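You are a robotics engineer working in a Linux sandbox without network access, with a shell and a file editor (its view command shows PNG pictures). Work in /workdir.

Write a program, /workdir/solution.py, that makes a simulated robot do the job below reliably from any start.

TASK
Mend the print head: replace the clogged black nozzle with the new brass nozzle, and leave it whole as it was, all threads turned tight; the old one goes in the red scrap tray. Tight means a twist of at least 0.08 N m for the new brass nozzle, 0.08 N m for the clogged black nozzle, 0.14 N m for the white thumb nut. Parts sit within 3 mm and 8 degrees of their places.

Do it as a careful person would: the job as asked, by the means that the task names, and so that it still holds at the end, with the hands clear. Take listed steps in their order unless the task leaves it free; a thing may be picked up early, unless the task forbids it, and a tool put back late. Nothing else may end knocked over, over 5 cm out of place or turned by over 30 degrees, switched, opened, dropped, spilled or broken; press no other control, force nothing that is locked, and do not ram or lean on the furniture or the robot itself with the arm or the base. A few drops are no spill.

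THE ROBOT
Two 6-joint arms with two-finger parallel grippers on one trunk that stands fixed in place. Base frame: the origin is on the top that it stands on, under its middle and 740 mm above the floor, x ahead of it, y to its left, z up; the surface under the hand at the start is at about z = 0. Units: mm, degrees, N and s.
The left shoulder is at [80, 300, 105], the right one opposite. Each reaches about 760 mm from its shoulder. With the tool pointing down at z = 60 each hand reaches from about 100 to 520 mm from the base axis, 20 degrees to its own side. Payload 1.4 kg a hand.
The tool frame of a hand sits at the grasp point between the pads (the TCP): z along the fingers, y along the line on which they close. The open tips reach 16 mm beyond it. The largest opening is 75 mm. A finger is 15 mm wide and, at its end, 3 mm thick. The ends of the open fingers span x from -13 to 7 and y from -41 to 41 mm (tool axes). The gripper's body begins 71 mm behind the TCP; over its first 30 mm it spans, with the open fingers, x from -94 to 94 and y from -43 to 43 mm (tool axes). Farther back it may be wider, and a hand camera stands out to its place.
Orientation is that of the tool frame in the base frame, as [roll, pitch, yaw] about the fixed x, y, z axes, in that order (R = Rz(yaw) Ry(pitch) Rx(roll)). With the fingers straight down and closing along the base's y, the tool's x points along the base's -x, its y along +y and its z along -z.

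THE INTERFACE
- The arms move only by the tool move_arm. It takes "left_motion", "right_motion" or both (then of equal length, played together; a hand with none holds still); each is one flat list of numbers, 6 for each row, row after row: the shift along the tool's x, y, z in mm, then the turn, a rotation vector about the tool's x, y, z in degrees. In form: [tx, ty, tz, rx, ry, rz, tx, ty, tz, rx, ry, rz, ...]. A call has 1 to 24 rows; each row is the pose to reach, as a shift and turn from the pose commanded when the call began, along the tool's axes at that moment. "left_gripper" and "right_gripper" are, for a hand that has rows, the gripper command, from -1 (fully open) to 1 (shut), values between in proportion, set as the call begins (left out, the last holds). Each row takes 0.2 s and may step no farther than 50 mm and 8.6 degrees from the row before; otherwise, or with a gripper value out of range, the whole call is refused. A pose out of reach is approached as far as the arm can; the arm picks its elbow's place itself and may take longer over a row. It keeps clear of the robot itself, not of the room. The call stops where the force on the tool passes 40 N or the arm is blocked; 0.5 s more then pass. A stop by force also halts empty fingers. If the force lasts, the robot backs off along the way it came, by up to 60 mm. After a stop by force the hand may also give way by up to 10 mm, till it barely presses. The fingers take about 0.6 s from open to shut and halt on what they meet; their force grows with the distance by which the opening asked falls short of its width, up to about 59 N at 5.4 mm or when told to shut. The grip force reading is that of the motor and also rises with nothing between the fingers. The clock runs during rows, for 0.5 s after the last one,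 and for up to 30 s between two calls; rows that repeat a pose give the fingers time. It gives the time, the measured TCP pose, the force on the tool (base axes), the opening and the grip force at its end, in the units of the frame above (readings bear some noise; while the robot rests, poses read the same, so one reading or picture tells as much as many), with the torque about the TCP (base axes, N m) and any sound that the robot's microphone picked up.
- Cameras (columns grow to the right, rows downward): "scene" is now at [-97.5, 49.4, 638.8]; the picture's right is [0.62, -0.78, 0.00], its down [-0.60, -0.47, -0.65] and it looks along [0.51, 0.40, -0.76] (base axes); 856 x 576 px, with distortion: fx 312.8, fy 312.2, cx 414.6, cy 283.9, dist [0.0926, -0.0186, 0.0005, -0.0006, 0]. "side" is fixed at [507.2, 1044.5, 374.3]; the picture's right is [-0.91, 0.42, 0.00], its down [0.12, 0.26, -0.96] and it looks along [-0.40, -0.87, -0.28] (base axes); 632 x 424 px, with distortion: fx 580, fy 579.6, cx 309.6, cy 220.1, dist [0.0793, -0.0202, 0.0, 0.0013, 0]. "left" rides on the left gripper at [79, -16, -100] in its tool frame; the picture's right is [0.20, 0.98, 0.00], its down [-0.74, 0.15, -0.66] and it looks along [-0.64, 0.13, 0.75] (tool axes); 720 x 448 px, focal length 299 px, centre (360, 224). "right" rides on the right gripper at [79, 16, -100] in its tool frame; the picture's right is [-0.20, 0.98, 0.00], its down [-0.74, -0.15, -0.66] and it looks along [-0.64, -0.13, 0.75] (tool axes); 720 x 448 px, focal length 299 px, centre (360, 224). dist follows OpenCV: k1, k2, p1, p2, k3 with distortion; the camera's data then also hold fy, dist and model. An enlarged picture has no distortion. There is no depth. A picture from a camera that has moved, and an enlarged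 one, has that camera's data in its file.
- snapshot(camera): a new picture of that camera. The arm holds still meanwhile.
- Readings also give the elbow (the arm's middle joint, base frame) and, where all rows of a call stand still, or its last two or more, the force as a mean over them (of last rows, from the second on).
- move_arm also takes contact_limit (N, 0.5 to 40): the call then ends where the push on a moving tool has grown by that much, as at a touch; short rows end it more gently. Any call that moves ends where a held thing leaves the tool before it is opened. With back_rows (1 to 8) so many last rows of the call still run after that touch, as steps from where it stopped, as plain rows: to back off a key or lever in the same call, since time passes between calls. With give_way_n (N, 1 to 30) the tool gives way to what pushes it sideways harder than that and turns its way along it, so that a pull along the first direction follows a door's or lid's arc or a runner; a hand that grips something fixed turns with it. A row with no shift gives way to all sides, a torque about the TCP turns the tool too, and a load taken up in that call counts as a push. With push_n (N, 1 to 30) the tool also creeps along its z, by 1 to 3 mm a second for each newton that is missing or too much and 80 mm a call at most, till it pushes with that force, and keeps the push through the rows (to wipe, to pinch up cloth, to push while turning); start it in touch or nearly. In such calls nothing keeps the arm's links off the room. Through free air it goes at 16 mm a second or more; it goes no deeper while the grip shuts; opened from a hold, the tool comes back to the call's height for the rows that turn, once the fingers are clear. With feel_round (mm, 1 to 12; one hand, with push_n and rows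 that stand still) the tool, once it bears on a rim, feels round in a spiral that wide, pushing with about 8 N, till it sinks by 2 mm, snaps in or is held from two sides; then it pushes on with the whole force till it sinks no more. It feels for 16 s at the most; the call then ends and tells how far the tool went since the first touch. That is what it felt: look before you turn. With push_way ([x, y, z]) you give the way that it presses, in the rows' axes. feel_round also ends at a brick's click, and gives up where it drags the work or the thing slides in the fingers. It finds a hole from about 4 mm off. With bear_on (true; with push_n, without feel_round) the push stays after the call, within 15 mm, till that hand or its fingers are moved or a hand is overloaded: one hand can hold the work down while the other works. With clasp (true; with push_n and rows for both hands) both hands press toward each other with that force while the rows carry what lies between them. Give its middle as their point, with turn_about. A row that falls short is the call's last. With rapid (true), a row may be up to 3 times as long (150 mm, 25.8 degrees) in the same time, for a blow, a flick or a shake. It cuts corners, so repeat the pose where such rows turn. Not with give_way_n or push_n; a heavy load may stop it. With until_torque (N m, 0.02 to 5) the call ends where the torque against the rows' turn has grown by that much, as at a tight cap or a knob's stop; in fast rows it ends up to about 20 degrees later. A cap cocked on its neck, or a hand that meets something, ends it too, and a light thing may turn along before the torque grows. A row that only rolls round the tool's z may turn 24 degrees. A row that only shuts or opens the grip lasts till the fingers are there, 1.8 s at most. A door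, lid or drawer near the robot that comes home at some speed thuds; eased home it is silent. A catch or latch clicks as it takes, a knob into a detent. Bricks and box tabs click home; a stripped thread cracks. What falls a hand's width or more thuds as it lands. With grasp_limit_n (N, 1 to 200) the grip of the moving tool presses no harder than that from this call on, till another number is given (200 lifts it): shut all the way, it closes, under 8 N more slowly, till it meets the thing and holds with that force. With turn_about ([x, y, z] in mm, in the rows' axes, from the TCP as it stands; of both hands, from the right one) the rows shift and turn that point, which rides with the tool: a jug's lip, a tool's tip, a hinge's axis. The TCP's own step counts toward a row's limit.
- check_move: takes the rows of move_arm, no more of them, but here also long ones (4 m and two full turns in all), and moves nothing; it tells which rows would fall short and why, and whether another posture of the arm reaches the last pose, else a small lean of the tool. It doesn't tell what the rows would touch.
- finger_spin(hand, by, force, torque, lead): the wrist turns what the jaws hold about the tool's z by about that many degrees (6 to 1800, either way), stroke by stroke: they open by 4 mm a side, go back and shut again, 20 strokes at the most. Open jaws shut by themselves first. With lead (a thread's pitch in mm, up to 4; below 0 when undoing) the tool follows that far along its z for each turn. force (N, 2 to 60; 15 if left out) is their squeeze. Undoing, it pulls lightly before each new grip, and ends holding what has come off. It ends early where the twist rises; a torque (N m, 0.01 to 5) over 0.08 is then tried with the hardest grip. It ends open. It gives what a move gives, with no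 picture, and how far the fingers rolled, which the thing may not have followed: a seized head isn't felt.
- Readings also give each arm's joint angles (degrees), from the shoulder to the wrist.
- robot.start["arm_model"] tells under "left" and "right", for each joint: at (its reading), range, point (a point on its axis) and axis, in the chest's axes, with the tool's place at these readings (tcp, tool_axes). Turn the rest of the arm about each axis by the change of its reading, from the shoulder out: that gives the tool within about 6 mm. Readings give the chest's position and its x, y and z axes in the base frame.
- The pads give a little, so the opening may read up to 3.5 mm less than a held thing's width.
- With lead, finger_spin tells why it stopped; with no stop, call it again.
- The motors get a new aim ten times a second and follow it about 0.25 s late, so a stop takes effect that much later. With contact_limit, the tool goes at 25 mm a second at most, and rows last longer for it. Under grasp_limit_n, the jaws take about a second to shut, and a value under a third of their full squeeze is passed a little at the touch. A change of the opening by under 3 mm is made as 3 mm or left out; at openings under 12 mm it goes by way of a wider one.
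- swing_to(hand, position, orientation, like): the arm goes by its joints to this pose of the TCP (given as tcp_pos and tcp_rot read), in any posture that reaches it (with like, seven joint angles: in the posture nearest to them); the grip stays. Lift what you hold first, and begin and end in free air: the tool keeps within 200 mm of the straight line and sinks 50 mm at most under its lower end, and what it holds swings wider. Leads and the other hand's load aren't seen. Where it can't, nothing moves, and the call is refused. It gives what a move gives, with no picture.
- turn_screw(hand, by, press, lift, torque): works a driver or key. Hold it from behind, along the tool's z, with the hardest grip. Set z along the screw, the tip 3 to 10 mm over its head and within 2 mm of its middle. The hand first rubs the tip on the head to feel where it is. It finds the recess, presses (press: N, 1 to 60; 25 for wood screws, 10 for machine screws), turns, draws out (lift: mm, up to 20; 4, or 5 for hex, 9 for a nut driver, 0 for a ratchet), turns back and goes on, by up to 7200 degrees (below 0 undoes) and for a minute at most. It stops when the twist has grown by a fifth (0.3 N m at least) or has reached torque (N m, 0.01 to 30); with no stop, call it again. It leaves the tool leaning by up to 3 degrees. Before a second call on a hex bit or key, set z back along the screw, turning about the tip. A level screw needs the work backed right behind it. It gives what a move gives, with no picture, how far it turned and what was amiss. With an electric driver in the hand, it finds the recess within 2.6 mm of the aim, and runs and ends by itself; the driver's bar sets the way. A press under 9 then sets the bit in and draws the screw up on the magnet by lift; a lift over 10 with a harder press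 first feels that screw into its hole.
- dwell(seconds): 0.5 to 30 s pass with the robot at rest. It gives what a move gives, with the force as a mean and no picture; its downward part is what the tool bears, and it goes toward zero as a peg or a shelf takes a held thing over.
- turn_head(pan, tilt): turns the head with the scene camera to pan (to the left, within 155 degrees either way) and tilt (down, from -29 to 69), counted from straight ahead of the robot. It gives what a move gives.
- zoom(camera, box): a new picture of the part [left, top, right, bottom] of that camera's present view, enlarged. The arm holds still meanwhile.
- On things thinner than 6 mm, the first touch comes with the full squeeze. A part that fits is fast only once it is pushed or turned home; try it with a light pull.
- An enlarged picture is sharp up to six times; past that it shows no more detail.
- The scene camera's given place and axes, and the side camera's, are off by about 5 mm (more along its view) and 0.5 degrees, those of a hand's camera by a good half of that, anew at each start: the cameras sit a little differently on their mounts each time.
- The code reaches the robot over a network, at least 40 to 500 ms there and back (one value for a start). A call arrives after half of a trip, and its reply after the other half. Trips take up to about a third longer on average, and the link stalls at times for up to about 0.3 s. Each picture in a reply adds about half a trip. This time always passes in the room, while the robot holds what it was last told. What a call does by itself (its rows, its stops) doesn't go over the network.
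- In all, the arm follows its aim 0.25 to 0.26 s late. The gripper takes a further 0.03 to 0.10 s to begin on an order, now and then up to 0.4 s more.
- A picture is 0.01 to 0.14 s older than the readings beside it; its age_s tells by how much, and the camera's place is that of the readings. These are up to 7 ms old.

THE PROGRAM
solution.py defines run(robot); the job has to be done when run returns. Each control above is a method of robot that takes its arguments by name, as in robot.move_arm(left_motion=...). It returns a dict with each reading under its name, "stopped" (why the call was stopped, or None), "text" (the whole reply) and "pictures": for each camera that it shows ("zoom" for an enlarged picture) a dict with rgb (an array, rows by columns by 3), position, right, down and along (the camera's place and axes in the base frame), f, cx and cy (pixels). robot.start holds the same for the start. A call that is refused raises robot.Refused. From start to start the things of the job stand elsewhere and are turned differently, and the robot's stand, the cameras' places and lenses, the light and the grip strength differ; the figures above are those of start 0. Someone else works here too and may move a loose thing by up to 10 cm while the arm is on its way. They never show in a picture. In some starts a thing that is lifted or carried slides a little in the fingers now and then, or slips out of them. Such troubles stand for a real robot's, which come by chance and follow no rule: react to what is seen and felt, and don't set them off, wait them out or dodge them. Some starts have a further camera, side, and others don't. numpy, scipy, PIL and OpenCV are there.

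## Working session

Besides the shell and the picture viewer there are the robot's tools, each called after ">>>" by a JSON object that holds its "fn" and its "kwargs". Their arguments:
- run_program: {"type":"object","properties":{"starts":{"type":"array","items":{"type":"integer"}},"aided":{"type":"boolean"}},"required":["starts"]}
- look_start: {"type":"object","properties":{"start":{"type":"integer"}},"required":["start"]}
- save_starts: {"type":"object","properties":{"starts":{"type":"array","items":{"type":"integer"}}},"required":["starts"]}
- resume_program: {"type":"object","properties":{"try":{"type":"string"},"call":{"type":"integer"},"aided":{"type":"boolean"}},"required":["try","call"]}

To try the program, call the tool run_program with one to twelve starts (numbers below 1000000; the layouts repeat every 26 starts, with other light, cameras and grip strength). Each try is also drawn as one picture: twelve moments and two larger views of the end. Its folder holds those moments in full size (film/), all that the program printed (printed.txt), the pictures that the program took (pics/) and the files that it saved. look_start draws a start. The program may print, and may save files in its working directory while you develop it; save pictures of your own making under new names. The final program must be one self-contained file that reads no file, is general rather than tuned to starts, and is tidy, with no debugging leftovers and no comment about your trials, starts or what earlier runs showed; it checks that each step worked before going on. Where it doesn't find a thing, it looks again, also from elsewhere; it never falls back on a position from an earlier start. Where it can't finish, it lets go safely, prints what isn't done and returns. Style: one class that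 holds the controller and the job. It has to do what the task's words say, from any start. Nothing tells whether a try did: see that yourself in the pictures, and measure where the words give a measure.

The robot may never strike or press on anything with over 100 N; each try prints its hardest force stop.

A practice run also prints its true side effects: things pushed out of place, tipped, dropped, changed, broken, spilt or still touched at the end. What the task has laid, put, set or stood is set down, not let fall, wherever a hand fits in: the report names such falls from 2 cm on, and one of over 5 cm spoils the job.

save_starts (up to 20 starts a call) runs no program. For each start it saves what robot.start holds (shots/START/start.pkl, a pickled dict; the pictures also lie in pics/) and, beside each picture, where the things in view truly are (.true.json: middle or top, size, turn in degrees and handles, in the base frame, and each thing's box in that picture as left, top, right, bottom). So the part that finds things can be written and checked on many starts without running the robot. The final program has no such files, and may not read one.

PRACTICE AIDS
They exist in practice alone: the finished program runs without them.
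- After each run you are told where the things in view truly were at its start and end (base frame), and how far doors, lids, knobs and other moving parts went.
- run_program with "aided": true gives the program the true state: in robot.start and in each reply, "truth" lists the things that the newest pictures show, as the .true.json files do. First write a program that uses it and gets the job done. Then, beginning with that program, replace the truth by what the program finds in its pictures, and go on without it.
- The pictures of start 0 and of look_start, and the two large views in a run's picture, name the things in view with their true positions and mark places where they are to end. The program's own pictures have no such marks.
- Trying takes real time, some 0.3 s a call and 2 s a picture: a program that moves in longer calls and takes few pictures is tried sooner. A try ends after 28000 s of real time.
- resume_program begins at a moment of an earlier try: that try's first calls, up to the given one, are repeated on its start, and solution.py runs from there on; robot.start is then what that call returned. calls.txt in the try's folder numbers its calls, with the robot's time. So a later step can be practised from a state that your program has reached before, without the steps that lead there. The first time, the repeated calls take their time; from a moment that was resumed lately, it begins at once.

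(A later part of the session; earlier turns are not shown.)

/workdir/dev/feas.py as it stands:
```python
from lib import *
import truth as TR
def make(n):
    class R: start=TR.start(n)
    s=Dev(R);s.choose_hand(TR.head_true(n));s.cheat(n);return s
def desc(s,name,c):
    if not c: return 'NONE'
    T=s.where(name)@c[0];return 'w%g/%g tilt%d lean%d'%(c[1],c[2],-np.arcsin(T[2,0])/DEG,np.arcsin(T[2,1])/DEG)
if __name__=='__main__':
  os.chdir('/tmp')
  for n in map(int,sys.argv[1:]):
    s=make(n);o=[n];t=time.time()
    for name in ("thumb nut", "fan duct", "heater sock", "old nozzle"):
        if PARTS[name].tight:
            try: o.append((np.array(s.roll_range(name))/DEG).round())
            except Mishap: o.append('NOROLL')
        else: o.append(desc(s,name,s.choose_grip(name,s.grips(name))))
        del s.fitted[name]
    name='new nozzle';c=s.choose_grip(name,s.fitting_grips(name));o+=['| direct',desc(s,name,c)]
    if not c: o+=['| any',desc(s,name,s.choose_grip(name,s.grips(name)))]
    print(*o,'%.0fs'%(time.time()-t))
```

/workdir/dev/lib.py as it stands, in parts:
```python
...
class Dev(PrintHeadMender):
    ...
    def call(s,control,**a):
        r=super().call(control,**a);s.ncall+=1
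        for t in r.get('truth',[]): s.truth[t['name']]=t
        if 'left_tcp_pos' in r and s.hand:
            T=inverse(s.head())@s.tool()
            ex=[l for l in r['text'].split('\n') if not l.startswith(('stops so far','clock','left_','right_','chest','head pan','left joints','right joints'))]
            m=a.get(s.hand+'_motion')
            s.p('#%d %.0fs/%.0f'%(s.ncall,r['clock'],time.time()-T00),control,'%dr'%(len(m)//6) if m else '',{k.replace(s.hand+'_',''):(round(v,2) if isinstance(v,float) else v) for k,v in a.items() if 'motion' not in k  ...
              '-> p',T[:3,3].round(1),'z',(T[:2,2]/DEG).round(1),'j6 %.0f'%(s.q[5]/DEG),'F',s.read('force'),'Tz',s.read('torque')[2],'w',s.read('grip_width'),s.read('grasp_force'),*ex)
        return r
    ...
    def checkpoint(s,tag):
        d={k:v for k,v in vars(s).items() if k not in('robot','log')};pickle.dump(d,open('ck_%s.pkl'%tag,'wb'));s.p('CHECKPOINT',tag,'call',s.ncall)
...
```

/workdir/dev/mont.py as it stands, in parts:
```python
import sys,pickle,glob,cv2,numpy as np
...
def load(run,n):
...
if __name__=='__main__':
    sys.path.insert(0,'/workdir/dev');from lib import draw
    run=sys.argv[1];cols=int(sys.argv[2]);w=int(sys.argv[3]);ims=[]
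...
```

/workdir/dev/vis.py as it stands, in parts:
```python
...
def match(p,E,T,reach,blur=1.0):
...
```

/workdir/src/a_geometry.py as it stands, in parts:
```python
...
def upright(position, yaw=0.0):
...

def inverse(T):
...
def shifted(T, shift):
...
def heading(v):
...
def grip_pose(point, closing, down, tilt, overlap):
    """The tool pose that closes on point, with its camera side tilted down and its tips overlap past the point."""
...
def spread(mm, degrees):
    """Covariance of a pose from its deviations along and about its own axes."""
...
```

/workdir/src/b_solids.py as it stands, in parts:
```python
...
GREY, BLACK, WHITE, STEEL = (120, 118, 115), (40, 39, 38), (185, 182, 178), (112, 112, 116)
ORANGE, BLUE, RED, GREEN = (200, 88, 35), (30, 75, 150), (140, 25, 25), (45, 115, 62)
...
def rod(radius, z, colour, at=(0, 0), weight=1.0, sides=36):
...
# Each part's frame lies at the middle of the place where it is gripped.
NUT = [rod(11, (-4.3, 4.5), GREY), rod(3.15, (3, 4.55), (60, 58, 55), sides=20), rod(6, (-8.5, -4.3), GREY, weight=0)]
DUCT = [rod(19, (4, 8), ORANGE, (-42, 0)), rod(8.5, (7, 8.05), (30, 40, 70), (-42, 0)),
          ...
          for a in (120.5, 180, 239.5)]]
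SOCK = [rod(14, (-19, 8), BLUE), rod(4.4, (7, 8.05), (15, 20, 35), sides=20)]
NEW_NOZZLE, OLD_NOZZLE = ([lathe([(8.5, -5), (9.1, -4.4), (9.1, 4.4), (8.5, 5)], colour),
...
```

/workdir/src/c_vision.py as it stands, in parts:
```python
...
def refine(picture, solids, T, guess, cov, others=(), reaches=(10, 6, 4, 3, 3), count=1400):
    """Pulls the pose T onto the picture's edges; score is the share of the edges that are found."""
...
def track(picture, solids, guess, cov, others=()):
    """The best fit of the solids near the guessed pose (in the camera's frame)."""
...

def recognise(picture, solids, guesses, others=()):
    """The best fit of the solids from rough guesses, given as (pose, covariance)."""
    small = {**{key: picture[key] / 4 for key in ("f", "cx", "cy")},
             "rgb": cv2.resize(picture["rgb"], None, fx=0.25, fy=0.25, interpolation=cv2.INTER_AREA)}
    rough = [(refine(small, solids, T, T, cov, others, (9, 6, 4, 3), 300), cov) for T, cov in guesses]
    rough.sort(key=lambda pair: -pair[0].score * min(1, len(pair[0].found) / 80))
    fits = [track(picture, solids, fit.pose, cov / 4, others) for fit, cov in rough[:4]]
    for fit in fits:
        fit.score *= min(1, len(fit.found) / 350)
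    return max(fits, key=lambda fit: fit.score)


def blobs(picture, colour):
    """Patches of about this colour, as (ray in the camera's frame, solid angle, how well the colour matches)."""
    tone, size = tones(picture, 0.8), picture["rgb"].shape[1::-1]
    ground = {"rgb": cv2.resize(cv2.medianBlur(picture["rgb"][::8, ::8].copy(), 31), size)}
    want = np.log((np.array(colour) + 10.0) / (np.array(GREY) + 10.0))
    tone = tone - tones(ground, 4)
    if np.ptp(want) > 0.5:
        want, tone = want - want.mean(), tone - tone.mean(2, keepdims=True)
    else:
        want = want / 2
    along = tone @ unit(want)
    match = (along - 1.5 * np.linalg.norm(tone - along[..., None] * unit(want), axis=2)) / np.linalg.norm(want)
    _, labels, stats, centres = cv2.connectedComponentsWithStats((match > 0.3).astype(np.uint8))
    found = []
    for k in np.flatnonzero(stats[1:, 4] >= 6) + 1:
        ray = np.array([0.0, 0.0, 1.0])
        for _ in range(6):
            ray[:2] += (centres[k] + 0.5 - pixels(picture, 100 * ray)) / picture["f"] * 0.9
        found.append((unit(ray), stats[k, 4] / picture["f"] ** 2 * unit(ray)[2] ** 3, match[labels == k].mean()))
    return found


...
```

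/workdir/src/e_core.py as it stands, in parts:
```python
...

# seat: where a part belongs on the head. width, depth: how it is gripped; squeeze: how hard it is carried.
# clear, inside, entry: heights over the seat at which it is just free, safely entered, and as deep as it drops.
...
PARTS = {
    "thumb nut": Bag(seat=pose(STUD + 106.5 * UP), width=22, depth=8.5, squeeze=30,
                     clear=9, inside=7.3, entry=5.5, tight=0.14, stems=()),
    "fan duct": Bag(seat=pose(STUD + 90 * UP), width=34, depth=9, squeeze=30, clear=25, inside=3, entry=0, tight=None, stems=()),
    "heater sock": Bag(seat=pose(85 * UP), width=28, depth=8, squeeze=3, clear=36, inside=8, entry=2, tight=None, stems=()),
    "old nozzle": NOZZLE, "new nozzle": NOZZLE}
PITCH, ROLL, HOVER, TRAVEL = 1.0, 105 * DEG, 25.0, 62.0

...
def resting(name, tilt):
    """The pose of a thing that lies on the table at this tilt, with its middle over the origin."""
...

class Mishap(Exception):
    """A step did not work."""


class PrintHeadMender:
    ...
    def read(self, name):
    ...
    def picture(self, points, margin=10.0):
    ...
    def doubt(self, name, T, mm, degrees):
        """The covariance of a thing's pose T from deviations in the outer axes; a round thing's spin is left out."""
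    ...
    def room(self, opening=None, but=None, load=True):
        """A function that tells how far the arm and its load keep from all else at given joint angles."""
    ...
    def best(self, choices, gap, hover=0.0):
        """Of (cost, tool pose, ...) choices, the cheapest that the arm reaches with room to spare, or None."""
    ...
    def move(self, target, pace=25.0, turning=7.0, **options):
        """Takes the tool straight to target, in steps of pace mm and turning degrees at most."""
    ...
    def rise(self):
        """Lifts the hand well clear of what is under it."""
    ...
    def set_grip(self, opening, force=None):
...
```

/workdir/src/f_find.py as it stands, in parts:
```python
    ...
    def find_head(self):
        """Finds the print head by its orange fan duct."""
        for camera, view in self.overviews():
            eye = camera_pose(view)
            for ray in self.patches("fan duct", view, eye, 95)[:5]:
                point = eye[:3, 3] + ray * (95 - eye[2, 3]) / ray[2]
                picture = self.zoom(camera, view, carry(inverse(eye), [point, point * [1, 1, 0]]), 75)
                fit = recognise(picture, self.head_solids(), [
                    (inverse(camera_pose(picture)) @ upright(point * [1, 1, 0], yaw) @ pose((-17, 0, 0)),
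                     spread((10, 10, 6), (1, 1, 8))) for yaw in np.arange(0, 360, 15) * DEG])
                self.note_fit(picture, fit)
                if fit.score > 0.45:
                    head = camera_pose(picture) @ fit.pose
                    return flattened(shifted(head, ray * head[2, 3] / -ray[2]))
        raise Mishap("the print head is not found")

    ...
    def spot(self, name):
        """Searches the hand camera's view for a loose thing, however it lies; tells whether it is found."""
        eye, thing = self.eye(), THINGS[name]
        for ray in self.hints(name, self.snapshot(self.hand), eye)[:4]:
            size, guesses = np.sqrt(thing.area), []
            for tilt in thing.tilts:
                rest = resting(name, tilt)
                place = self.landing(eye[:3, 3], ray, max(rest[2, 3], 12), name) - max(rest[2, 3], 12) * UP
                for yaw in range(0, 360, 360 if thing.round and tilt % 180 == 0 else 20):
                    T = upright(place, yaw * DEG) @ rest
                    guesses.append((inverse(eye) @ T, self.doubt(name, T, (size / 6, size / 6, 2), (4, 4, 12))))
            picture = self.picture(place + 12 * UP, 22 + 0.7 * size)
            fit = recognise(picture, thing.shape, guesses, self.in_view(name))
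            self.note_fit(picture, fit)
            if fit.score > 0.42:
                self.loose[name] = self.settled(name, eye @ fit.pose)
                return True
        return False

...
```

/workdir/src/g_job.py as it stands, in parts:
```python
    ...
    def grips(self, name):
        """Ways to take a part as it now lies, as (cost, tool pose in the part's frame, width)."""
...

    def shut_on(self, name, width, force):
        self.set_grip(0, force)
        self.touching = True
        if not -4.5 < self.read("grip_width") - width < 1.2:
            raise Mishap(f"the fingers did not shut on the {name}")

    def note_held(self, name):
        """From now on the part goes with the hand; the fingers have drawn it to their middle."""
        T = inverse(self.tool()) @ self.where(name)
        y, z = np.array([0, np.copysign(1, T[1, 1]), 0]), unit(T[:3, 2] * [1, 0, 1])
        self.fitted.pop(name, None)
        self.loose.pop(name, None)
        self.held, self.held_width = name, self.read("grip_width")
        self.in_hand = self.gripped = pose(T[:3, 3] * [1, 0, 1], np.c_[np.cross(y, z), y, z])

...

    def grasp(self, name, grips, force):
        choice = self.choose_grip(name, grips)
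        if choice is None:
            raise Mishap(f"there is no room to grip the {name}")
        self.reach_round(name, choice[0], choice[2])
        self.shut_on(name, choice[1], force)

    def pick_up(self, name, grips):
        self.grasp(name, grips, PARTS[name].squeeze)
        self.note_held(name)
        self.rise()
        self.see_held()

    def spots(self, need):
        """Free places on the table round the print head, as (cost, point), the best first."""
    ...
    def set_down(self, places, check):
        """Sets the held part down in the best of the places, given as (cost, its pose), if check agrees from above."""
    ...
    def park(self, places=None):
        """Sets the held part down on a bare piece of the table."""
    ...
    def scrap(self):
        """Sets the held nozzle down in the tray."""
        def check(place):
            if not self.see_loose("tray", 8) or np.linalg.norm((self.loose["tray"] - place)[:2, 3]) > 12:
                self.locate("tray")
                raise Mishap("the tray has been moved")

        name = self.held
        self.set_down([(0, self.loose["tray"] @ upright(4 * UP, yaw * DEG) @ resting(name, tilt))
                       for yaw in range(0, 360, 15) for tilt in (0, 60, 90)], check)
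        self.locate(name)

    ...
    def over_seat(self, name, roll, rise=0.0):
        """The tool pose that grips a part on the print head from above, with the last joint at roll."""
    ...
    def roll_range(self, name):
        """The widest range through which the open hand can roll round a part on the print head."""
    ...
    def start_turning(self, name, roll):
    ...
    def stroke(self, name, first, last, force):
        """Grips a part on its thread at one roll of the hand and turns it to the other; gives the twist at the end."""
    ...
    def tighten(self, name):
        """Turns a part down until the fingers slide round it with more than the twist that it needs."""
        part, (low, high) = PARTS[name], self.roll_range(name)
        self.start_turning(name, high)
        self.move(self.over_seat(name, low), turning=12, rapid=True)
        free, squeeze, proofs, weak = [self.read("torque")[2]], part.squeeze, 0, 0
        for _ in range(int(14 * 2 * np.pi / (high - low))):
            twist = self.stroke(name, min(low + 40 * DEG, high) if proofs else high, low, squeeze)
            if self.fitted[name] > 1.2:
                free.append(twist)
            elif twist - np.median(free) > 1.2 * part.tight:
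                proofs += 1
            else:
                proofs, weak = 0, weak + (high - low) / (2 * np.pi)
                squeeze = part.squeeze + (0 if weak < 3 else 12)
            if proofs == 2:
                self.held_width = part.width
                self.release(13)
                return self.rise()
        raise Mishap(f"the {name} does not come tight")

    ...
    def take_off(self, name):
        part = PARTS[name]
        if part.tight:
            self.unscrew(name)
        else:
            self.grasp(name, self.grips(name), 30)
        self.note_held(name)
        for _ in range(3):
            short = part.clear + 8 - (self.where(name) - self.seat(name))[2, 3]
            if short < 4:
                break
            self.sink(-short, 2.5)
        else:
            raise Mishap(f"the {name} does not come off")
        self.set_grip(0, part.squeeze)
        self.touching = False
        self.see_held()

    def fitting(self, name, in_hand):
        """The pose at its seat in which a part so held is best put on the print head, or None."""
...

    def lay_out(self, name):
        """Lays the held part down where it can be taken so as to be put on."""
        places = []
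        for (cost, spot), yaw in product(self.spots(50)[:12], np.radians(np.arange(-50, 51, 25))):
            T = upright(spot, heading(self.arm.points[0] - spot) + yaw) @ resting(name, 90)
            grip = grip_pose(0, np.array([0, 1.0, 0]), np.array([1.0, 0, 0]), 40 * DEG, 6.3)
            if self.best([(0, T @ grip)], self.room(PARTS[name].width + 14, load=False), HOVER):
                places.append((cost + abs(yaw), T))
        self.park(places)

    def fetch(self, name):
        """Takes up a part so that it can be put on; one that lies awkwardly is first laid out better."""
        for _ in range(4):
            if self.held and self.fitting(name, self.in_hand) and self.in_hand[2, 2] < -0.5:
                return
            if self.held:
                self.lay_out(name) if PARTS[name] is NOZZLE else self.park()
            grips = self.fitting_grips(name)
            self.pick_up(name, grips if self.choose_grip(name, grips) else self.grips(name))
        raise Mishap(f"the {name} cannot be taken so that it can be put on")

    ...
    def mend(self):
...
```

View /workdir/v/a.png

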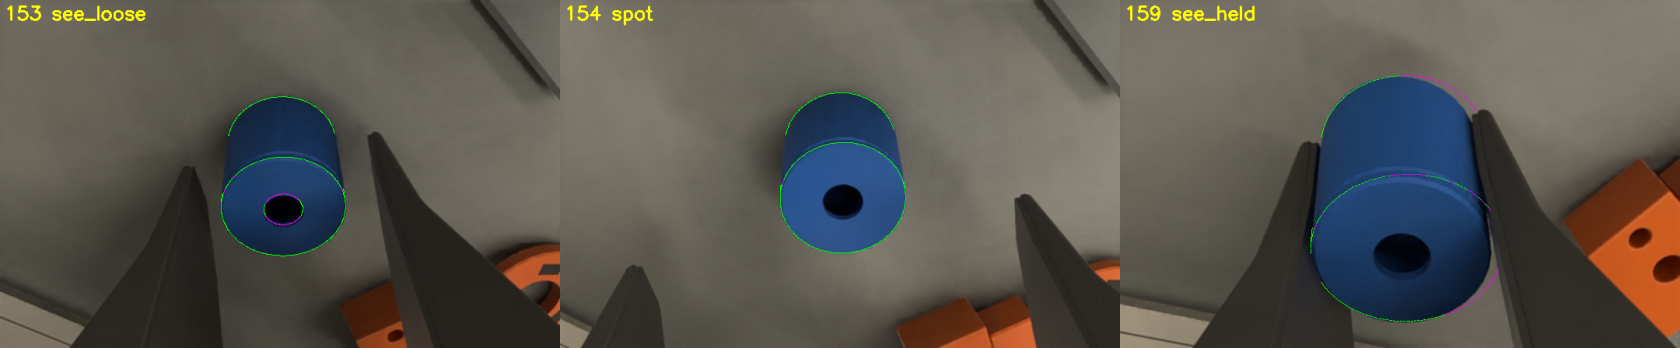

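```bash
cd /workdir; cat > dev/sm <<'EOF'
#!/usr/bin/env python3
"summary of logs: sm RUN[_startS]"
import sys,glob,re,numpy as np
for d in sorted(glob.glob('/workdir/runs/%s*'%sys.argv[1]),key=lambda d:int(d.split('start')[-1])):
    L=open(d+'/log.txt').read().split('\n');o=[];n=0;sc={};t=''
    for l in L:
        m=re.match(r'#(\d+) (\d+)s',l)
        if m:
            t=m.group(1)
            if 'heard' in l: o.append('<'+l.split('heard:')[1].strip()[:14]+'>')
            if 'stopped' in l and 'changed' not in l and 'cha' not in l: o.append('[STOP#%s %s]'%(t,l.split('):')[-1][:50]))
        if l.startswith('>> stroke'): n+=1;continue
        if l.startswith('>>') or l.startswith('!!'):
            if n: o.append('x%d'%n);n=0
            w=l.split()
            if l.startswith('!!'): o.append('\n   !!#%s %s\n  '%(t,l.split('(',1)[1][:-1]))
            elif w[1] in('remove','install'): o.append('| %s:%s'%(w[1][:3],w[-2][:3]+w[-1][:1]))
            elif w[1] in('lay_out','locate','look_at','put_on'): o.append({'lay_out':'LAY','locate':'L','look_at':'.','put_on':'put'}[w[1]])
        m=re.match(r'\s+pic (\d+) (\w+) score ([\d.]+)',l)
        if m and m.group(2) not in('spot','find_head'): sc.setdefault(m.group(2),[]).append((float(m.group(3)),int(m.group(1))))
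    print(d.split('/')[-1],*o);print('   min',*['%s %.2f@%d'%(k[4:],*min(v)) for k,v in sc.items()],'Traceback' in '\n'.join(L) and 'FAILED' or '')
EOF
chmod +x dev/sm; dev/sm 028 | grep -v "no room to set" | cut -c1-400 | uniq; dev/lg 028_start7 | awk '/install new nozzle/,/tighten/' | cut -c1-150 | grep -v see_head
```

```text
028_start2 . . . L L . L . | rem:thun x10 | rem:fand | rem:heas <pop> | rem:oldn x6 L . | ins:newn LAY put x6 | ins:heas 
   !!#346 'the fingers did not shut on the heater sock'
   L | ins:heas 
   | ins:heas 
  
   min fingers 0.52@1 head 0.44@24 fitted 0.56@131 held 0.45@105 loose 0.49@102 FAILED
028_start7 . . . L L L . . . . . | rem:thun x19 | rem:fand | rem:heas <pop> | rem:oldn x5 L | ins:newn put x6 | ins:heas [STOP#381  the held thing left the tool; the commanded pose ] 
   !!#381 'the heater sock slipped out of the fingers'
   L | ins:heas 
   | ins:heas 
  
   min fingers 0.67@1 head 0.64@86 fitted 0.56@130 held 0.47@112 loose 0.56@108 FAILED
>> install new nozzle
CHECKPOINT install_287 call 287
>> fetch new nozzle
>> pick_up new nozzle
#288 433s/450 1r {'gripper': 0.42} -> p [-250 47.4 60.3] z [-1.2 1.7] j6 -3 F [-2.7 -0.4 -2.7] Tz 0.02 w 23.5 0.1
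#289 441s/458 24r -> p [-38.5 -51.1 299.2] z [33.6 40.4] j6 12 F [1 -0.1 3.3] Tz 0.08 w 20.6 0.0
#290 447s/460 24r -> p [19.7 -58.8 67.6] z [-15.9 30.8] j6 2 F [-0.1 -0.7 1.7] Tz 0.06 w 20.6 0.2
#291 448s/461 3r -> p [7.7 -59 55.7] z [-20.9 31.8] j6 1 F [0 0.1 1.8] Tz 0.07 w 20.6 0.0
 pic 108 see_loose score 0.56 n 940 surprise [-0.4 3.8 -0.6 0.2 -0.2 0.1]
#293 450s/464 7r -> p [10.6 -52.2 51.2] z [-20.9 31.9] j6 -1 F [0.4 0.4 3 ] Tz 0.04 w 20.6 0.1
 pic 109 see_loose score 0.56 n 993 surprise [0.1 -0.3 -0.2 0 0.2 0 ]
#295 454s/467 11r {'contact_limit': 12} -> p [13.7 -41.5 30.6] z [-20.9 31.7] j6 -4 F [-6.1 1 7.2] Tz -0.01 w 20.4 0.1
 pic 110 see_loose score 0.59 n 1005 surprise [0 -0.5 -1.2 -0.2 -0.1 0 ]
#297 455s/469 1r {'contact_limit': 12} -> p [13.5 -41.3 30.2] z [-20.9 31.7] j6 -4 F [-6.8 4.1 6.4] Tz 0.0 w 20.4 0.1
 pic 111 see_loose score 0.57 n 994 surprise [-0.1 0.1 -0.2 -0.1 0.1 0 ]
#299 457s/471 1r {'grasp_limit_n': 30, 'gripper': 1.0} -> p [12 -45.8 27.3] z [-21.6 30.4] j6 -4 F [-9.5 0.2 5.4] Tz 0.14 w 6.5 46.7
#300 459s/473 7r -> p [16.5 -41.1 58.3] z [-20.4 31.8] j6 -4 F [-0.9 0.1 -3.7] Tz 0.03 w 6.2 45.6
 pic 112 see_held score 0.47 n 944 moved [0 0 0 0 0 0] rel [-2.2 -29.9 -31.9 36.1 79.5]
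>> put_on new nozzle
CHECKPOINT put_on_301 call 301
#302 466s/481 23r -> p [0.3 -7.4 128.6] z [0.8 47.7] j6 68 F [-1.1 1.9 2.1] Tz -0.08 w 6.2 44.9
 pic 114 see_held score 0.67 n 932 moved [0.6 0.3 0.2 0.5 -1.6 0 ] rel [-2.1 -2.7 19.7 2.6 1.6]
#304 469s/485 7r -> p [0.2 -4 121.7] z [0.2 47.5] j6 67 F [1.1 0.2 2.3] Tz -0.03 w 6.2 45.8
 pic 116 see_held score 0.63 n 943 moved [0.3 0.3 0.3 0.1 -1 0 ] rel [-2.6 3.2 17.6 0.2 -0.4]
#306 472s/489 7r -> p [1.7 -6.8 118.1] z [0.8 47.3] j6 67 F [-1 0.3 2.6] Tz 0.02 w 6.2 45.2
 pic 118 see_held score 0.66 n 933 moved [0.3 0.3 0.3 0.2 -1.3 0 ] rel [0.9 0.1 13.4 0.3 -0.5]
#308 475s/492 7r -> p [2.7 -7.4 119.6] z [0.7 47.1] j6 68 F [0.2 -0.1 0.9] Tz -0.01 w 6.2 45.2
 pic 120 see_held score 0.66 n 933 moved [0.3 0.2 0.3 0.3 -1.1 0 ] rel [1.6 -1.1 14.3 -0.3 0.2]
#310 478s/496 7r -> p [-0.6 -7.6 119.2] z [0.9 47.2] j6 67 F [0.8 -1.1 1.7] Tz -0.01 w 6.2 45.1
 pic 122 see_held score 0.65 n 938 moved [0.3 0.2 0.3 0.2 -0.8 0 ] rel [-1.6 -0.7 14.1 -0.2 0.5]
#312 480s/500 7r -> p [1.8 -8.2 118.3] z [0.8 47.2] j6 68 F [0.8 -0.6 2.4] Tz -0.05 w 6.2 44.9
 pic 124 see_held score 0.67 n 931 moved [0.3 0.2 0.4 0.5 -1.9 0 ] rel [1.4 -1.4 13.3 0.6 -0.4]
#314 483s/504 7r -> p [-0.1 -4.8 120.2] z [0.5 47.3] j6 66 F [-0.2 0.5 2 ] Tz -0.02 w 6.2 45.3
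 pic 126 see_held score 0.67 n 934 moved [0.2 0.2 0.2 0.1 -0.5 0 ] rel [-1.1 2.4 15.2 -0.5 0.3]
#316 487s/509 9r {'contact_limit': 13} -> p [-0.2 -4.4 108.2] z [0.4 47.3] j6 66 F [-6 3.2 7 ] Tz 0.05 w 6.2 45.1
 pic 128 see_held score 0.71 n 758 moved [0.9 0.1 0.3 -0.2 -2.4 0 ] rel [-0.2 3.1 3.2 0.5 -1.9]
#318 488s/512 1r {'gripper': 0.56} -> p [1.3 -4.2 107.9] z [0.7 47.3] j6 66 F [0.2 0.6 1 ] Tz -0.01 w 16.3 0.0
#319 490s/512 6r -> p [4.4 -4.4 132.1] z [1.1 47.4] j6 66 F [4 -0.5 -3.1] Tz -0.03 w 16.3 0.0
 pic 130 see_fitted score 0.56 n 1031 at [-0.1 0 88.6]
>> tighten new nozzle
```

```bash
cd /workdir; dev/lg 028_start7 | grep -E "pic 1(2[3-9]|30)" | cut -c1-150; python3 dev/mont.py 28:7 3 620 111 125 126 127 128 130
```

```text
 pic 123 see_head score 0.70 n 442 surprise [0.6 0.6 0 0.1 -0.2 0.1]
 pic 124 see_held score 0.67 n 931 moved [0.3 0.2 0.4 0.5 -1.9 0 ] rel [1.4 -1.4 13.3 0.6 -0.4]
 pic 125 see_head score 0.70 n 421 surprise [0.7 0 -0.3 0 -0.1 0.1]
 pic 126 see_held score 0.67 n 934 moved [0.2 0.2 0.2 0.1 -0.5 0 ] rel [-1.1 2.4 15.2 -0.5 0.3]
 pic 127 see_head score 0.68 n 468 surprise [-0.8 0.3 -0.3 0 0.1 0.2]
 pic 128 see_held score 0.71 n 758 moved [0.9 0.1 0.3 -0.2 -2.4 0 ] rel [-0.2 3.1 3.2 0.5 -1.9]
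 pic 129 see_head score 0.65 n 434 surprise [0.3 -0.2 0.1 0 -0.1 0.1]
 pic 130 see_fitted score 0.56 n 1031 at [-0.1 0 88.6]
```

View /workdir/v/a.png

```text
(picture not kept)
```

```bash
cd /workdir; python3 - <<'EOF'
p='src/b_solids.py';s=open(p).read()
s=s.replace('''NUT = [rod(11, (-4.3, 4.5), GREY), rod(3.15, (3, 4.55), (60, 58, 55), sides=20), rod(6, (-8.5, -4.3), GREY, weight=0)]''',
'''NUT = [rod(11, (-4.3, 4.5), GREY), rod(6, (-8.5, -4.3), GREY, weight=0.5), rod(3.15, (-8.55, 4.55), (60, 58, 55), sides=20)]''')
s=s.replace('''SOCK = [rod(14, (-19, 8), BLUE), rod(4.4, (7, 8.05), (15, 20, 35), sides=20)]''',
'''SOCK = [rod(14, (-19, 8), BLUE), rod(4.4, (7, 8.05), (15, 20, 35), sides=20), rod(11, (-19.05, -18), (15, 20, 35))]''')
open(p,'w').write(s)

p='src/c_vision.py';s=open(p).read()
a=s.index('def recognise(');b=s.index('def blobs(')
s=s[:a]+'''def recognise(picture, solids, guesses, others=()):
    """The best fit of the solids from rough guesses, given as (pose, covariance, how likely it is)."""
    small = {**{key: picture[key] / 4 for key in ("f", "cx", "cy")},
             "rgb": cv2.resize(picture["rgb"], None, fx=0.25, fy=0.25, interpolation=cv2.INTER_AREA)}
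    rough = [(refine(small, solids, T, T, cov, others, (9, 6, 4, 3), 300), cov, odds) for T, cov, odds in guesses]
    rough.sort(key=lambda guess: -guess[0].score * guess[2] * min(1, len(guess[0].found) / 80))
    fits = []
    for start, cov, odds in rough[:4]:
        fits.append(track(picture, solids, start.pose, cov / 4, others))
        fits[-1].score *= odds * min(1, len(fits[-1].found) / 350)
    return max(fits, key=lambda fit: fit.score)


'''+s[b:]
open(p,'w').write(s)

p='src/f_find.py';s=open(p).read()
s=s.replace("spread((10, 10, 6), (1, 1, 8))) for yaw","spread((10, 10, 6), (1, 1, 8)), 1) for yaw")
s=s.replace("guesses.append((inverse(eye) @ T, self.doubt(name, T, (size / 6, size / 6, 2), (4, 4, 12))))",
"""guesses.append((inverse(eye) @ T, self.doubt(name, T, (size / 6, size / 6, 2), (4, 4, 12)),
                                    0.85 if tilt == 180 else 1))""")
open(p,'w').write(s)

p='src/g_job.py';s=open(p).read()
a=s.index('    def shut_on(');b=s.index('    def note_held(')
s=s[:a]+'''    def shut_on(self, name, width, force):
        """Shuts the fingers on a part; the loose sock is soft and is only pinched a little."""
        soft = name == "heater sock" and name in self.loose
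        self.set_grip(width - 4 if soft else 0, force)
        self.touching = True
        if not -(8 if soft else 3.5) < self.read("grip_width") - width < 1.2:
            raise Mishap(f"the fingers did not shut on the {name}")

'''+s[b:]
s=s.replace('''    def grasp(self, name, grips, force):''','''    def grasp(self, name, grips):''').replace("self.shut_on(name, choice[1], force)","self.shut_on(name, choice[1], SQUEEZE)")
s=s.replace("self.grasp(name, grips, PARTS[name].squeeze)","self.grasp(name, grips)").replace("self.grasp(name, self.grips(name), 30)","self.grasp(name, self.grips(name))")
s=s.replace("        self.set_grip(0, part.squeeze)\n","").replace("part.squeeze","SQUEEZE")
s=s.replace('''            if self.held and self.fitting(name, self.in_hand) and self.in_hand[2, 2] < -0.5:
                return
''','''            if self.held and self.held_width > 12 and is_upright(self.in_hand) and self.fitting(name, self.in_hand):
                return
''')
open(p,'w').write(s)

p='src/e_core.py';s=open(p).read()
import re
s=re.sub(r" squeeze=\d+,","",s).replace("; squeeze: how hard it is carried.",". stems: thinner ends that can be gripped.")
s=s.replace("PITCH, ROLL, HOVER, TRAVEL = 1.0, 105 * DEG, 25.0, 62.0","PITCH, ROLL, HOVER, TRAVEL, SQUEEZE = 1.0, 105 * DEG, 25.0, 62.0, 30.0")
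s=s.replace('''class Mishap(Exception):''','''def is_upright(in_hand):
    """Whether a part so held can stand upright with the hand and its camera above it."""
    return in_hand[2, 2] < -0.5 and in_hand[0, 2] > -0.5


class Mishap(Exception):''')
open(p,'w').write(s)
EOF
grep -n "squeeze\|SQUEEZE" src/*.py | cut -c1-160; cd dev; python3 feas.py 7 18
```

```text
src/e_core.py:27:PITCH, ROLL, HOVER, TRAVEL, SQUEEZE = 1.0, 105 * DEG, 25.0, 62.0, 30.0
src/g_job.py:79:        self.shut_on(name, choice[1], SQUEEZE)
src/g_job.py:223:        free, squeeze, proofs, weak = [self.read("torque")[2]], SQUEEZE, 0, 0
src/g_job.py:225:            twist = self.stroke(name, min(low + 40 * DEG, high) if proofs else high, low, squeeze)
src/g_job.py:232:                squeeze = SQUEEZE + (0 if weak < 3 else 12)
7 [-5. 95.] w34/48 tilt12 lean0 w28/42 tilt0 lean0 [-105.  105.] | direct NONE | any w7.8/21.8 tilt-28 lean14 1s
18 [-105.  105.] w34/48 tilt0 lean0 w28/42 tilt0 lean0 [-105.  105.] | direct NONE | any w6/20 tilt0 lean0 1s
```

>>> {"fn": "run_program", "kwargs": {"starts": [18,12]}}

```text
start 18: the program ran to its end; ended at 1001 s after 508 calls; force stops 0; side effects: none; picture: runs/029_start18/film.png
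truly, at the start (base frame, mm): fan duct middle [146.0, 175.0, 90.0], turned -135.0 degrees; new brass nozzle middle [194.0, 173.0, 17.0], turned 84.0 degrees; heater sock middle [158.0, 187.0, 80.0], turned -135.0 degrees; white thumb nut middle [128.0, 158.0, 105.0], turned -135.0 degrees; clogged black nozzle middle [158.0, 187.0, 86.0], turned -135.0 degrees; red scrap tray inside top [300.0, 306.0, 4.0], turned -97.0 degrees; red scrap tray middle [300.0, 306.0, 14.0], turned -97.0 degrees; print head leaflet middle [384.0, 20.0, 133.0], turned -152.0 degrees; nozzle stand middle [100.0, 40.0, 9.0], turned -145.0 degrees; brass brush middle [52.0, -505.0, 9.0], turned -123.0 degrees
truly, at the end (base frame, mm): fan duct middle [146.0, 175.0, 90.0], turned -135.0 degrees; new brass nozzle middle [158.0, 187.0, 86.0], turned 65.0 degrees; heater sock middle [158.0, 187.0, 80.0], turned 173.0 degrees; white thumb nut middle [128.0, 158.0, 105.0], turned 102.0 degrees; clogged black nozzle middle [304.0, 305.0, 21.0], turned -64.0 degrees; red scrap tray inside top [300.0, 306.0, 4.0], turned -97.0 degrees; red scrap tray middle [300.0, 306.0, 14.0], turned -97.0 degrees; print head leaflet middle [384.0, 20.0, 133.0], turned -152.0 degrees; nozzle stand middle [100.0, 40.0, 9.0], turned -145.0 degrees; brass brush middle [52.0, -505.0, 9.0], turned -123.0 degrees
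done

start 12: the program ran to its end; ended at 1063 s after 532 calls; force stops 0; side effects: none; picture: runs/029_start12/film.png
truly, at the start (base frame, mm): fan duct middle [287.0, 317.0, 90.0], turned -135.0 degrees; new brass nozzle middle [301.0, 251.0, 10.0], turned -21.0 degrees; heater sock middle [299.0, 329.0, 80.0], turned -135.0 degrees; white thumb nut middle [269.0, 299.0, 105.0], turned -135.0 degrees; clogged black nozzle middle [299.0, 329.0, 86.0], turned -135.0 degrees; red scrap tray inside top [397.0, 547.0, 4.0], turned -136.0 degrees; print head leaflet middle [467.0, 117.0, 133.0], turned -128.0 degrees; brass brush middle [194.0, -363.0, 9.0], turned -123.0 degrees; nozzle stand middle [221.0, 151.0, 9.0], turned -102.0 degrees; red scrap tray middle [397.0, 547.0, 14.0], turned -136.0 degrees
truly, at the end (base frame, mm): fan duct middle [286.0, 317.0, 90.0], turned -135.0 degrees; new brass nozzle middle [299.0, 329.0, 86.0], turned 136.0 degrees; heater sock middle [299.0, 329.0, 80.0], turned 94.0 degrees; white thumb nut middle [269.0, 299.0, 105.0], turned 108.0 degrees; clogged black nozzle middle [400.0, 547.0, 21.0], turned 97.0 degrees; red scrap tray inside top [397.0, 547.0, 4.0], turned -136.0 degrees; brass brush middle [194.0, -363.0, 9.0], turned -123.0 degrees; red scrap tray middle [397.0, 547.0, 14.0], turned -136.0 degrees; nozzle stand middle [221.0, 151.0, 9.0], turned -102.0 degrees; print head leaflet middle [467.0, 117.0, 133.0], turned -128.0 degrees
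Try 1: the new nozzle cannot be taken so that it can be put on.
done
```

```bash
cd /workdir; dev/sm 029; dev/lg 029_start12 | awk '/install new nozzle/,/put_on/' | grep -v "CHECK\|7r ->" | cut -c1-150 | head -70
```

```text
029_start12 . . . L . L L | rem:thun x10 | rem:fand | rem:heas <pop> | rem:oldn x5 L | ins:newn LAY LAY LAY 
   !!#289 'the new nozzle cannot be taken so that it can be put on'
   | ins:newn put x6 | ins:heas put <snap> | ins:fand put | ins:thun put x11
   min fingers 0.66@3 head 0.59@243 fitted 0.59@246 held 0.36@159 loose 0.52@109 
029_start18 . . . L L L . . . . | rem:thun x9 | rem:fand | rem:heas <pop> | rem:oldn x5 L | ins:newn LAY put x6 | ins:heas put <snap> | ins:fand put | ins:thun put x10
   min fingers 0.65@1 head 0.64@154 fitted 0.60@123 held 0.36@143 loose 0.56@91 
>> install new nozzle
>> fetch new nozzle
>> pick_up new nozzle
#219 428s/408 1r {'gripper': 0.15} -> p [-229.2 -84.1 59.7] z [0.6 0.6] j6 -101 F [-0.3 -0.9 -2.3] Tz -0.03 w 32.5 0.0
#220 433s/410 21r -> p [53.4 58 61.6] z [1.2 -2.5] j6 -1 F [5.9 0.1 0.8] Tz -0.07 w 32.5 0.1
 pic 94 see_loose score 0.61 n 1029 surprise [0.3 -2 1.6 1 1 0 ]
 pic 95 see_loose score 0.61 n 1029 surprise [0.4 -0.1 0.1 0.1 0.5 0 ]
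#224 440s/416 11r {'contact_limit': 12} -> p [55 59.2 19.2] z [1.2 -2.3] j6 -1 F [0.3 1 2.6] Tz 0.03 w 32.5 0.0
 pic 96 see_loose score 0.60 n 1033 surprise [0.4 0 -0.1 0.8 0.8 0 ]
#226 443s/419 1r {'grasp_limit_n': 30.0, 'gripper': 1.0} -> p [54.2 59.5 18.6] z [1.2 -2.1] j6 -1 F [5.1 0 2.6] Tz 0.05 w 17.0 25.7
#227 446s/421 9r -> p [53.4 61.5 58.7] z [1.1 -2.1] j6 -1 F [0 0 -3.7] Tz -0.03 w 16.8 25.7
 pic 97 see_held score 0.60 n 877 moved [0.4 0.2 1 0 -1.2 0 ] rel [54.6 59.7 -35.1 -115.2 71.9]
>> lay_out new nozzle
>> park
>> set_down
#229 454s/431 23r -> p [18.9 -105.6 61.9] z [-3.2 27.9] j6 -77 F [3.6 1.7 1.9] Tz 0.0 w 16.8 25.2
 pic 98 bare n 697 top [0.04 0.03]
 pic 99 see_held score 0.53 n 884 moved [0 0.1 0.2 -0.3 -1.2 0 ] rel [18.4 -101.2 -30.7 -73 67 ]
#232 457s/435 4r -> p [23.7 -104 30 ] z [-1.9 28.1] j6 -77 F [-0.1 0.2 2.3] Tz 0.04 w 16.8 25.1
#233 460s/438 12r {'contact_limit': 6} -> p [22.4 -102.9 17.5] z [-2.2 28.1] j6 -77 F [0.7 2.9 1.9] Tz -0.07 w 16.8 25.4 stopped in row 11 (left hand)
#234 461s/439 1r {'gripper': 0.23} -> p [22 -102.9 17.4] z [-2 28.1] j6 -77 F [0.6 1.8 1.8] Tz 0.01 w 28.8 0.0
#235 464s/440 9r -> p [20.3 -103.5 60.2] z [-2.3 28.1] j6 -77 F [0.8 -1.4 -3.6] Tz 0.08 w 28.8 0.0
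 pic 100 see_loose score 0.60 n 1062 surprise [-0.8 0.5 1.5 0.8 -0.5 0.2]
>> pick_up new nozzle
#237 466s/443 1r {'gripper': 0.15} -> p [21.6 -104 60.6] z [-2 28.1] j6 -78 F [0.6 -0.2 -0.6] Tz 0.04 w 31.8 0.2
#238 472s/446 24r -> p [49.1 -80.2 84.5] z [-1.3 14.8] j6 29 F [0.9 -0.9 2.6] Tz -0.07 w 31.8 0.0
 pic 101 see_loose score 0.54 n 1208 surprise [-0.5 -0.2 -3.4 0.1 0.4 0.1]
 pic 102 see_loose score 0.55 n 1200 surprise [-0.2 0.2 0.5 -1.3 0.2 0 ]
 pic 103 see_loose score 0.56 n 1202 surprise [-0.1 -0.1 0 0.1 0.3 0 ]
#245 487s/456 11r {'contact_limit': 12} -> p [23.5 -100.9 17.9] z [0.2 0 ] j6 103 F [-0.1 0.7 2.1] Tz -0.04 w 31.8 0.1
 pic 104 see_loose score 0.59 n 1190 surprise [0.2 -0.3 0.8 0.7 0.7 0 ]
#247 490s/459 1r {'grasp_limit_n': 30.0, 'gripper': 1.0} -> p [22.8 -101 16.6] z [0.2 0.1] j6 103 F [0.7 -0.2 2.9] Tz 0.01 w 17.0 27.3
#248 493s/461 10r -> p [21.4 -100.4 60.7] z [-0.2 0.1] j6 103 F [0.1 -0.2 -3.7] Tz -0.01 w 17.0 27.0
 pic 105 see_held score 0.52 n 993 moved [0.3 -0.1 -0.7 0.3 1 0 ] rel [22.3 -101.1 -31.7 -74 67.6]
>> lay_out new nozzle
>> park
>> set_down
#250 501s/470 24r -> p [21.2 -99.4 61.6] z [0.8 -0.4] j6 4 F [-1.1 -0.3 -2.8] Tz 0.05 w 17.0 27.6
#251 502s/471 2r -> p [17.6 -99.6 61.4] z [0.6 -0.5] j6 -1 F [-4.1 -2.3 -2.5] Tz 0.06 w 17.0 27.6
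 pic 106 bare n 564 top [0.07 0.05]
 pic 107 see_held score 0.51 n 956 moved [0.8 -0.2 -1.8 -0.1 -0.8 0 ] rel [16.2 -99.5 -31.9 18.7 87.1]
#254 505s/476 4r -> p [19.6 -100.4 30.6] z [1 -0.5] j6 -1 F [-0.3 0 2.1] Tz 0.09 w 17.0 27.1
#255 509s/479 12r {'contact_limit': 6} -> p [19.6 -100.3 16.6] z [0.9 -0.5] j6 -1 F [-1.3 -0.2 2.6] Tz 0.04 w 17.0 26.8 stopped in row 12 (left hand):
#256 510s/480 1r {'gripper': 0.23} -> p [19.3 -100.5 16.4] z [1.1 -0.6] j6 -2 F [-3.8 -2.2 -0.1] Tz 0.08 w 29.0 0.0
#257 513s/481 10r -> p [18.4 -100.7 60.4] z [0.9 -0.5] j6 -2 F [0.3 0.2 -3.8] Tz 0.06 w 29.0 0.2
 pic 108 see_loose score 0.54 n 1211 surprise [0.2 -0.1 1.5 1.6 -0.2 0 ]
>> pick_up new nozzle
#259 516s/484 1r {'gripper': 0.15} -> p [18 -100.4 61.4] z [0.8 -0.4] j6 -2 F [-1.1 -1.6 -2.5] Tz 0.07 w 32.0 0.0
#260 517s/485 3r -> p [18.1 -101.2 61.2] z [0.2 -0.1] j6 -4 F [4.4 2.3 1.2] Tz 0.06 w 32.0 0.0
 pic 109 see_loose score 0.52 n 1208 surprise [0 0.6 -0.6 -0.2 0 0 ]
 pic 110 see_loose score 0.56 n 1200 surprise [-0.2 0.4 0.3 -1.3 0.3 0 ]
 pic 111 see_loose score 0.54 n 1202 surprise [-0.2 -0.2 0.3 0.2 0.3 0 ]
#266 527s/493 11r {'contact_limit': 12} -> p [19.9 -98.8 16.6] z [0 -0] j6 -1 F [-0.5 1.8 3 ] Tz -0.07 w 32.0 0.0
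 pic 112 see_loose score 0.55 n 1190 surprise [0.2 0 0 -0.3 0.5 0 ]
#268 530s/496 1r {'grasp_limit_n': 30.0, 'gripper': 1.0} -> p [19.5 -99.1 16.1] z [-0.1 -0.1] j6 -1 F [3.1 1.2 3.7] Tz -0.03 w 17.0 27.4
#269 533s/498 10r -> p [18.5 -98.3 60.1] z [-0.6 0.2] j6 -1 F [0.3 -0.1 -3.5] Tz -0.03 w 17.0 27.2
 pic 113 see_held score 0.56 n 955 moved [0 0 0 0 0 0] rel [18.1 -98.5 -34.6 20.1 91 ]
>> lay_out new nozzle
>> park
>> set_down
#271 538s/505 12r -> p [21.6 -99.2 62.6] z [1.6 0.9] j6 47 F [0.4 -1.2 -0.6] Tz -0.06 w 17.0 27.2
 pic 114 bare n 517 top [0.04 0.03]
 pic 115 see_held score 0.64 n 945 moved [1.4 -0.3 -0.9 0.7 -0.1 0 ] rel [20.6 -101.2 -33.6 -27 87.1]
#274 541s/509 4r -> p [21.3 -99.6 32.8] z [1.8 1.2] j6 47 F [1.1 -1.1 2.1] Tz 0.0 w 17.0 26.9
#275 544s/511 11r {'contact_limit': 6} -> p [19.3 -99.1 16.8] z [1.4 1.2] j6 47 F [0.2 -1.1 1.8] Tz 0.04 w 17.0 27.0
#276 546s/512 1r {'gripper': 0.23} -> p [19.9 -99.1 16 ] z [1.5 1.3] j6 47 F [3.8 3.6 0 ] Tz 0.04 w 29.0 0.0
#277 548s/513 10r -> p [18.6 -99 60 ] z [1 1.4] j6 47 F [0.7 -0.9 -3.6] Tz 0.08 w 29.0 0.2
 pic 116 see_loose score 0.55 n 1210 surprise [-0.2 -0.1 2.7 -1.3 0.4 0 ]
>> pick_up new nozzle
#279 551s/516 1r {'gripper': 0.15} -> p [19 -99 61] z [1.2 1.3] j6 47 F [-1.8 -2.1 -3.6] Tz 0.03 w 32.0 0.1
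```

View /workdir/runs/029_start12/film.png

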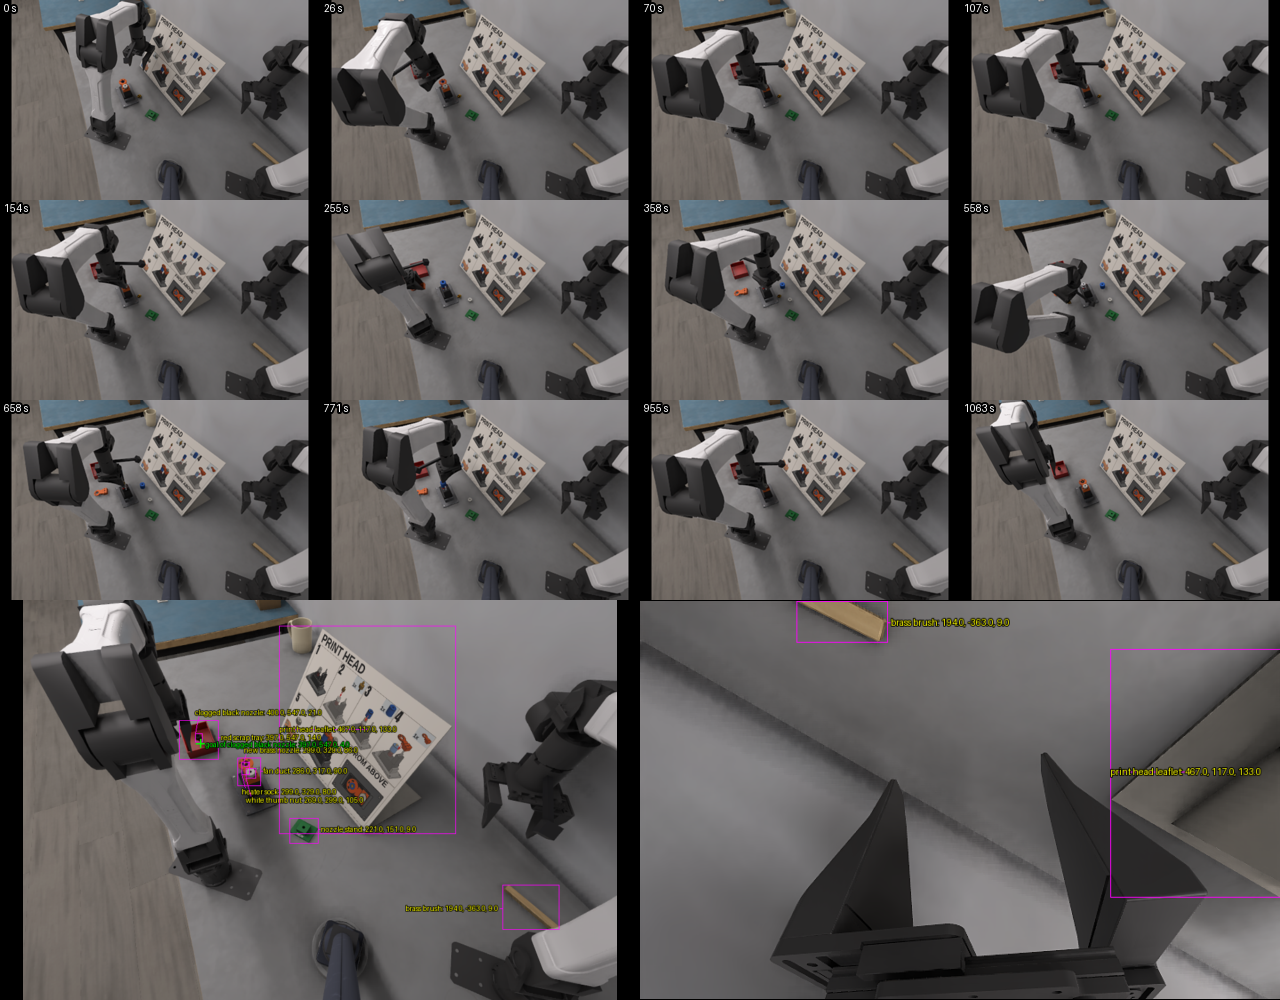

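```bash
cd /workdir; python3 - <<'EOF'
p='src/g_job.py';s=open(p).read()
a=s.index('    def lay_out(');b=s.index('    def fetch(')
s=s[:a]+'''    def lay_out(self, name):
        """Lays the held part down where it can be taken so as to be put on."""
        grip = grip_pose(0, np.array([0, -1.0, 0]), np.array([1.0, 0, 0]), 40 * DEG, 6.3)
        gap, places = self.room(PARTS[name].width + 20, load=False), []
        for (cost, spot), yaw in product(self.spots(50)[:20], np.radians(np.arange(-50, 51, 25))):
            T = upright(spot, heading(self.arm.points[0] - spot) + yaw) @ resting(name, 90)
            if all(self.best([(0, upright(spot, error) @ shifted(T, -spot) @ grip)], gap, HOVER) for error in (-0.15, 0.15)):
                places.append((cost + abs(yaw), T))
        self.park(places)

'''+s[b:]
s=s.replace('''        self.set_down([(0, self.loose["tray"] @ upright(4 * UP, yaw * DEG) @ resting(name, tilt))
                       for yaw in range(0, 360, 15) for tilt in (0, 60, 90)], check)''','''        self.set_down([(cost, self.loose["tray"] @ upright(4 * UP, yaw * DEG) @ resting(name, tilt))
                       for yaw in range(0, 360, 15) for cost, tilt in ((0, 90), (0, 40), (2, 25), (6, 0))], check)''')
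open(p,'w').write(s)
EOF
cat > solution.py <<'EOF'
import sys;sys.path.insert(0,'/workdir/dev')
from lib import *
import traceback
class X(Dev):
    def tighten(s,name):
        Dev.tighten(s,name)
        low,high=s.roll_range(name);s.start_turning(name,low+50*DEG)
        def rep(tag):
            lag=(s.q[5]-s.aim[5])/DEG;t=[s.read('torque')[2]]
            for k in range(3): s.call('dwell',seconds=1);t.append(s.read('torque')[2])
            s.p('TWIST',name,tag,'lag %.2f'%lag,np.array(t),'h %.1f'%s.fitted[name],s.read('grasp_force'))
        s.move(s.over_seat(name,low),turning=12,rapid=True);rep('free')
        for f in (20,30,30,40,40,50,200,200,200,30):
            s.stroke(name,low+50*DEG,low,f);rep(f)
        s.set_grip(PARTS[name].width+13);s.rise()
def run(robot):
    n=int(os.getcwd().split('start')[-1]);s=X(robot)
    try: s.mend();s.checkpoint('done');print('done')
    except Exception: s.p(traceback.format_exc());print(traceback.format_exc()[-300:])
EOF
```

```text
(no output)
```

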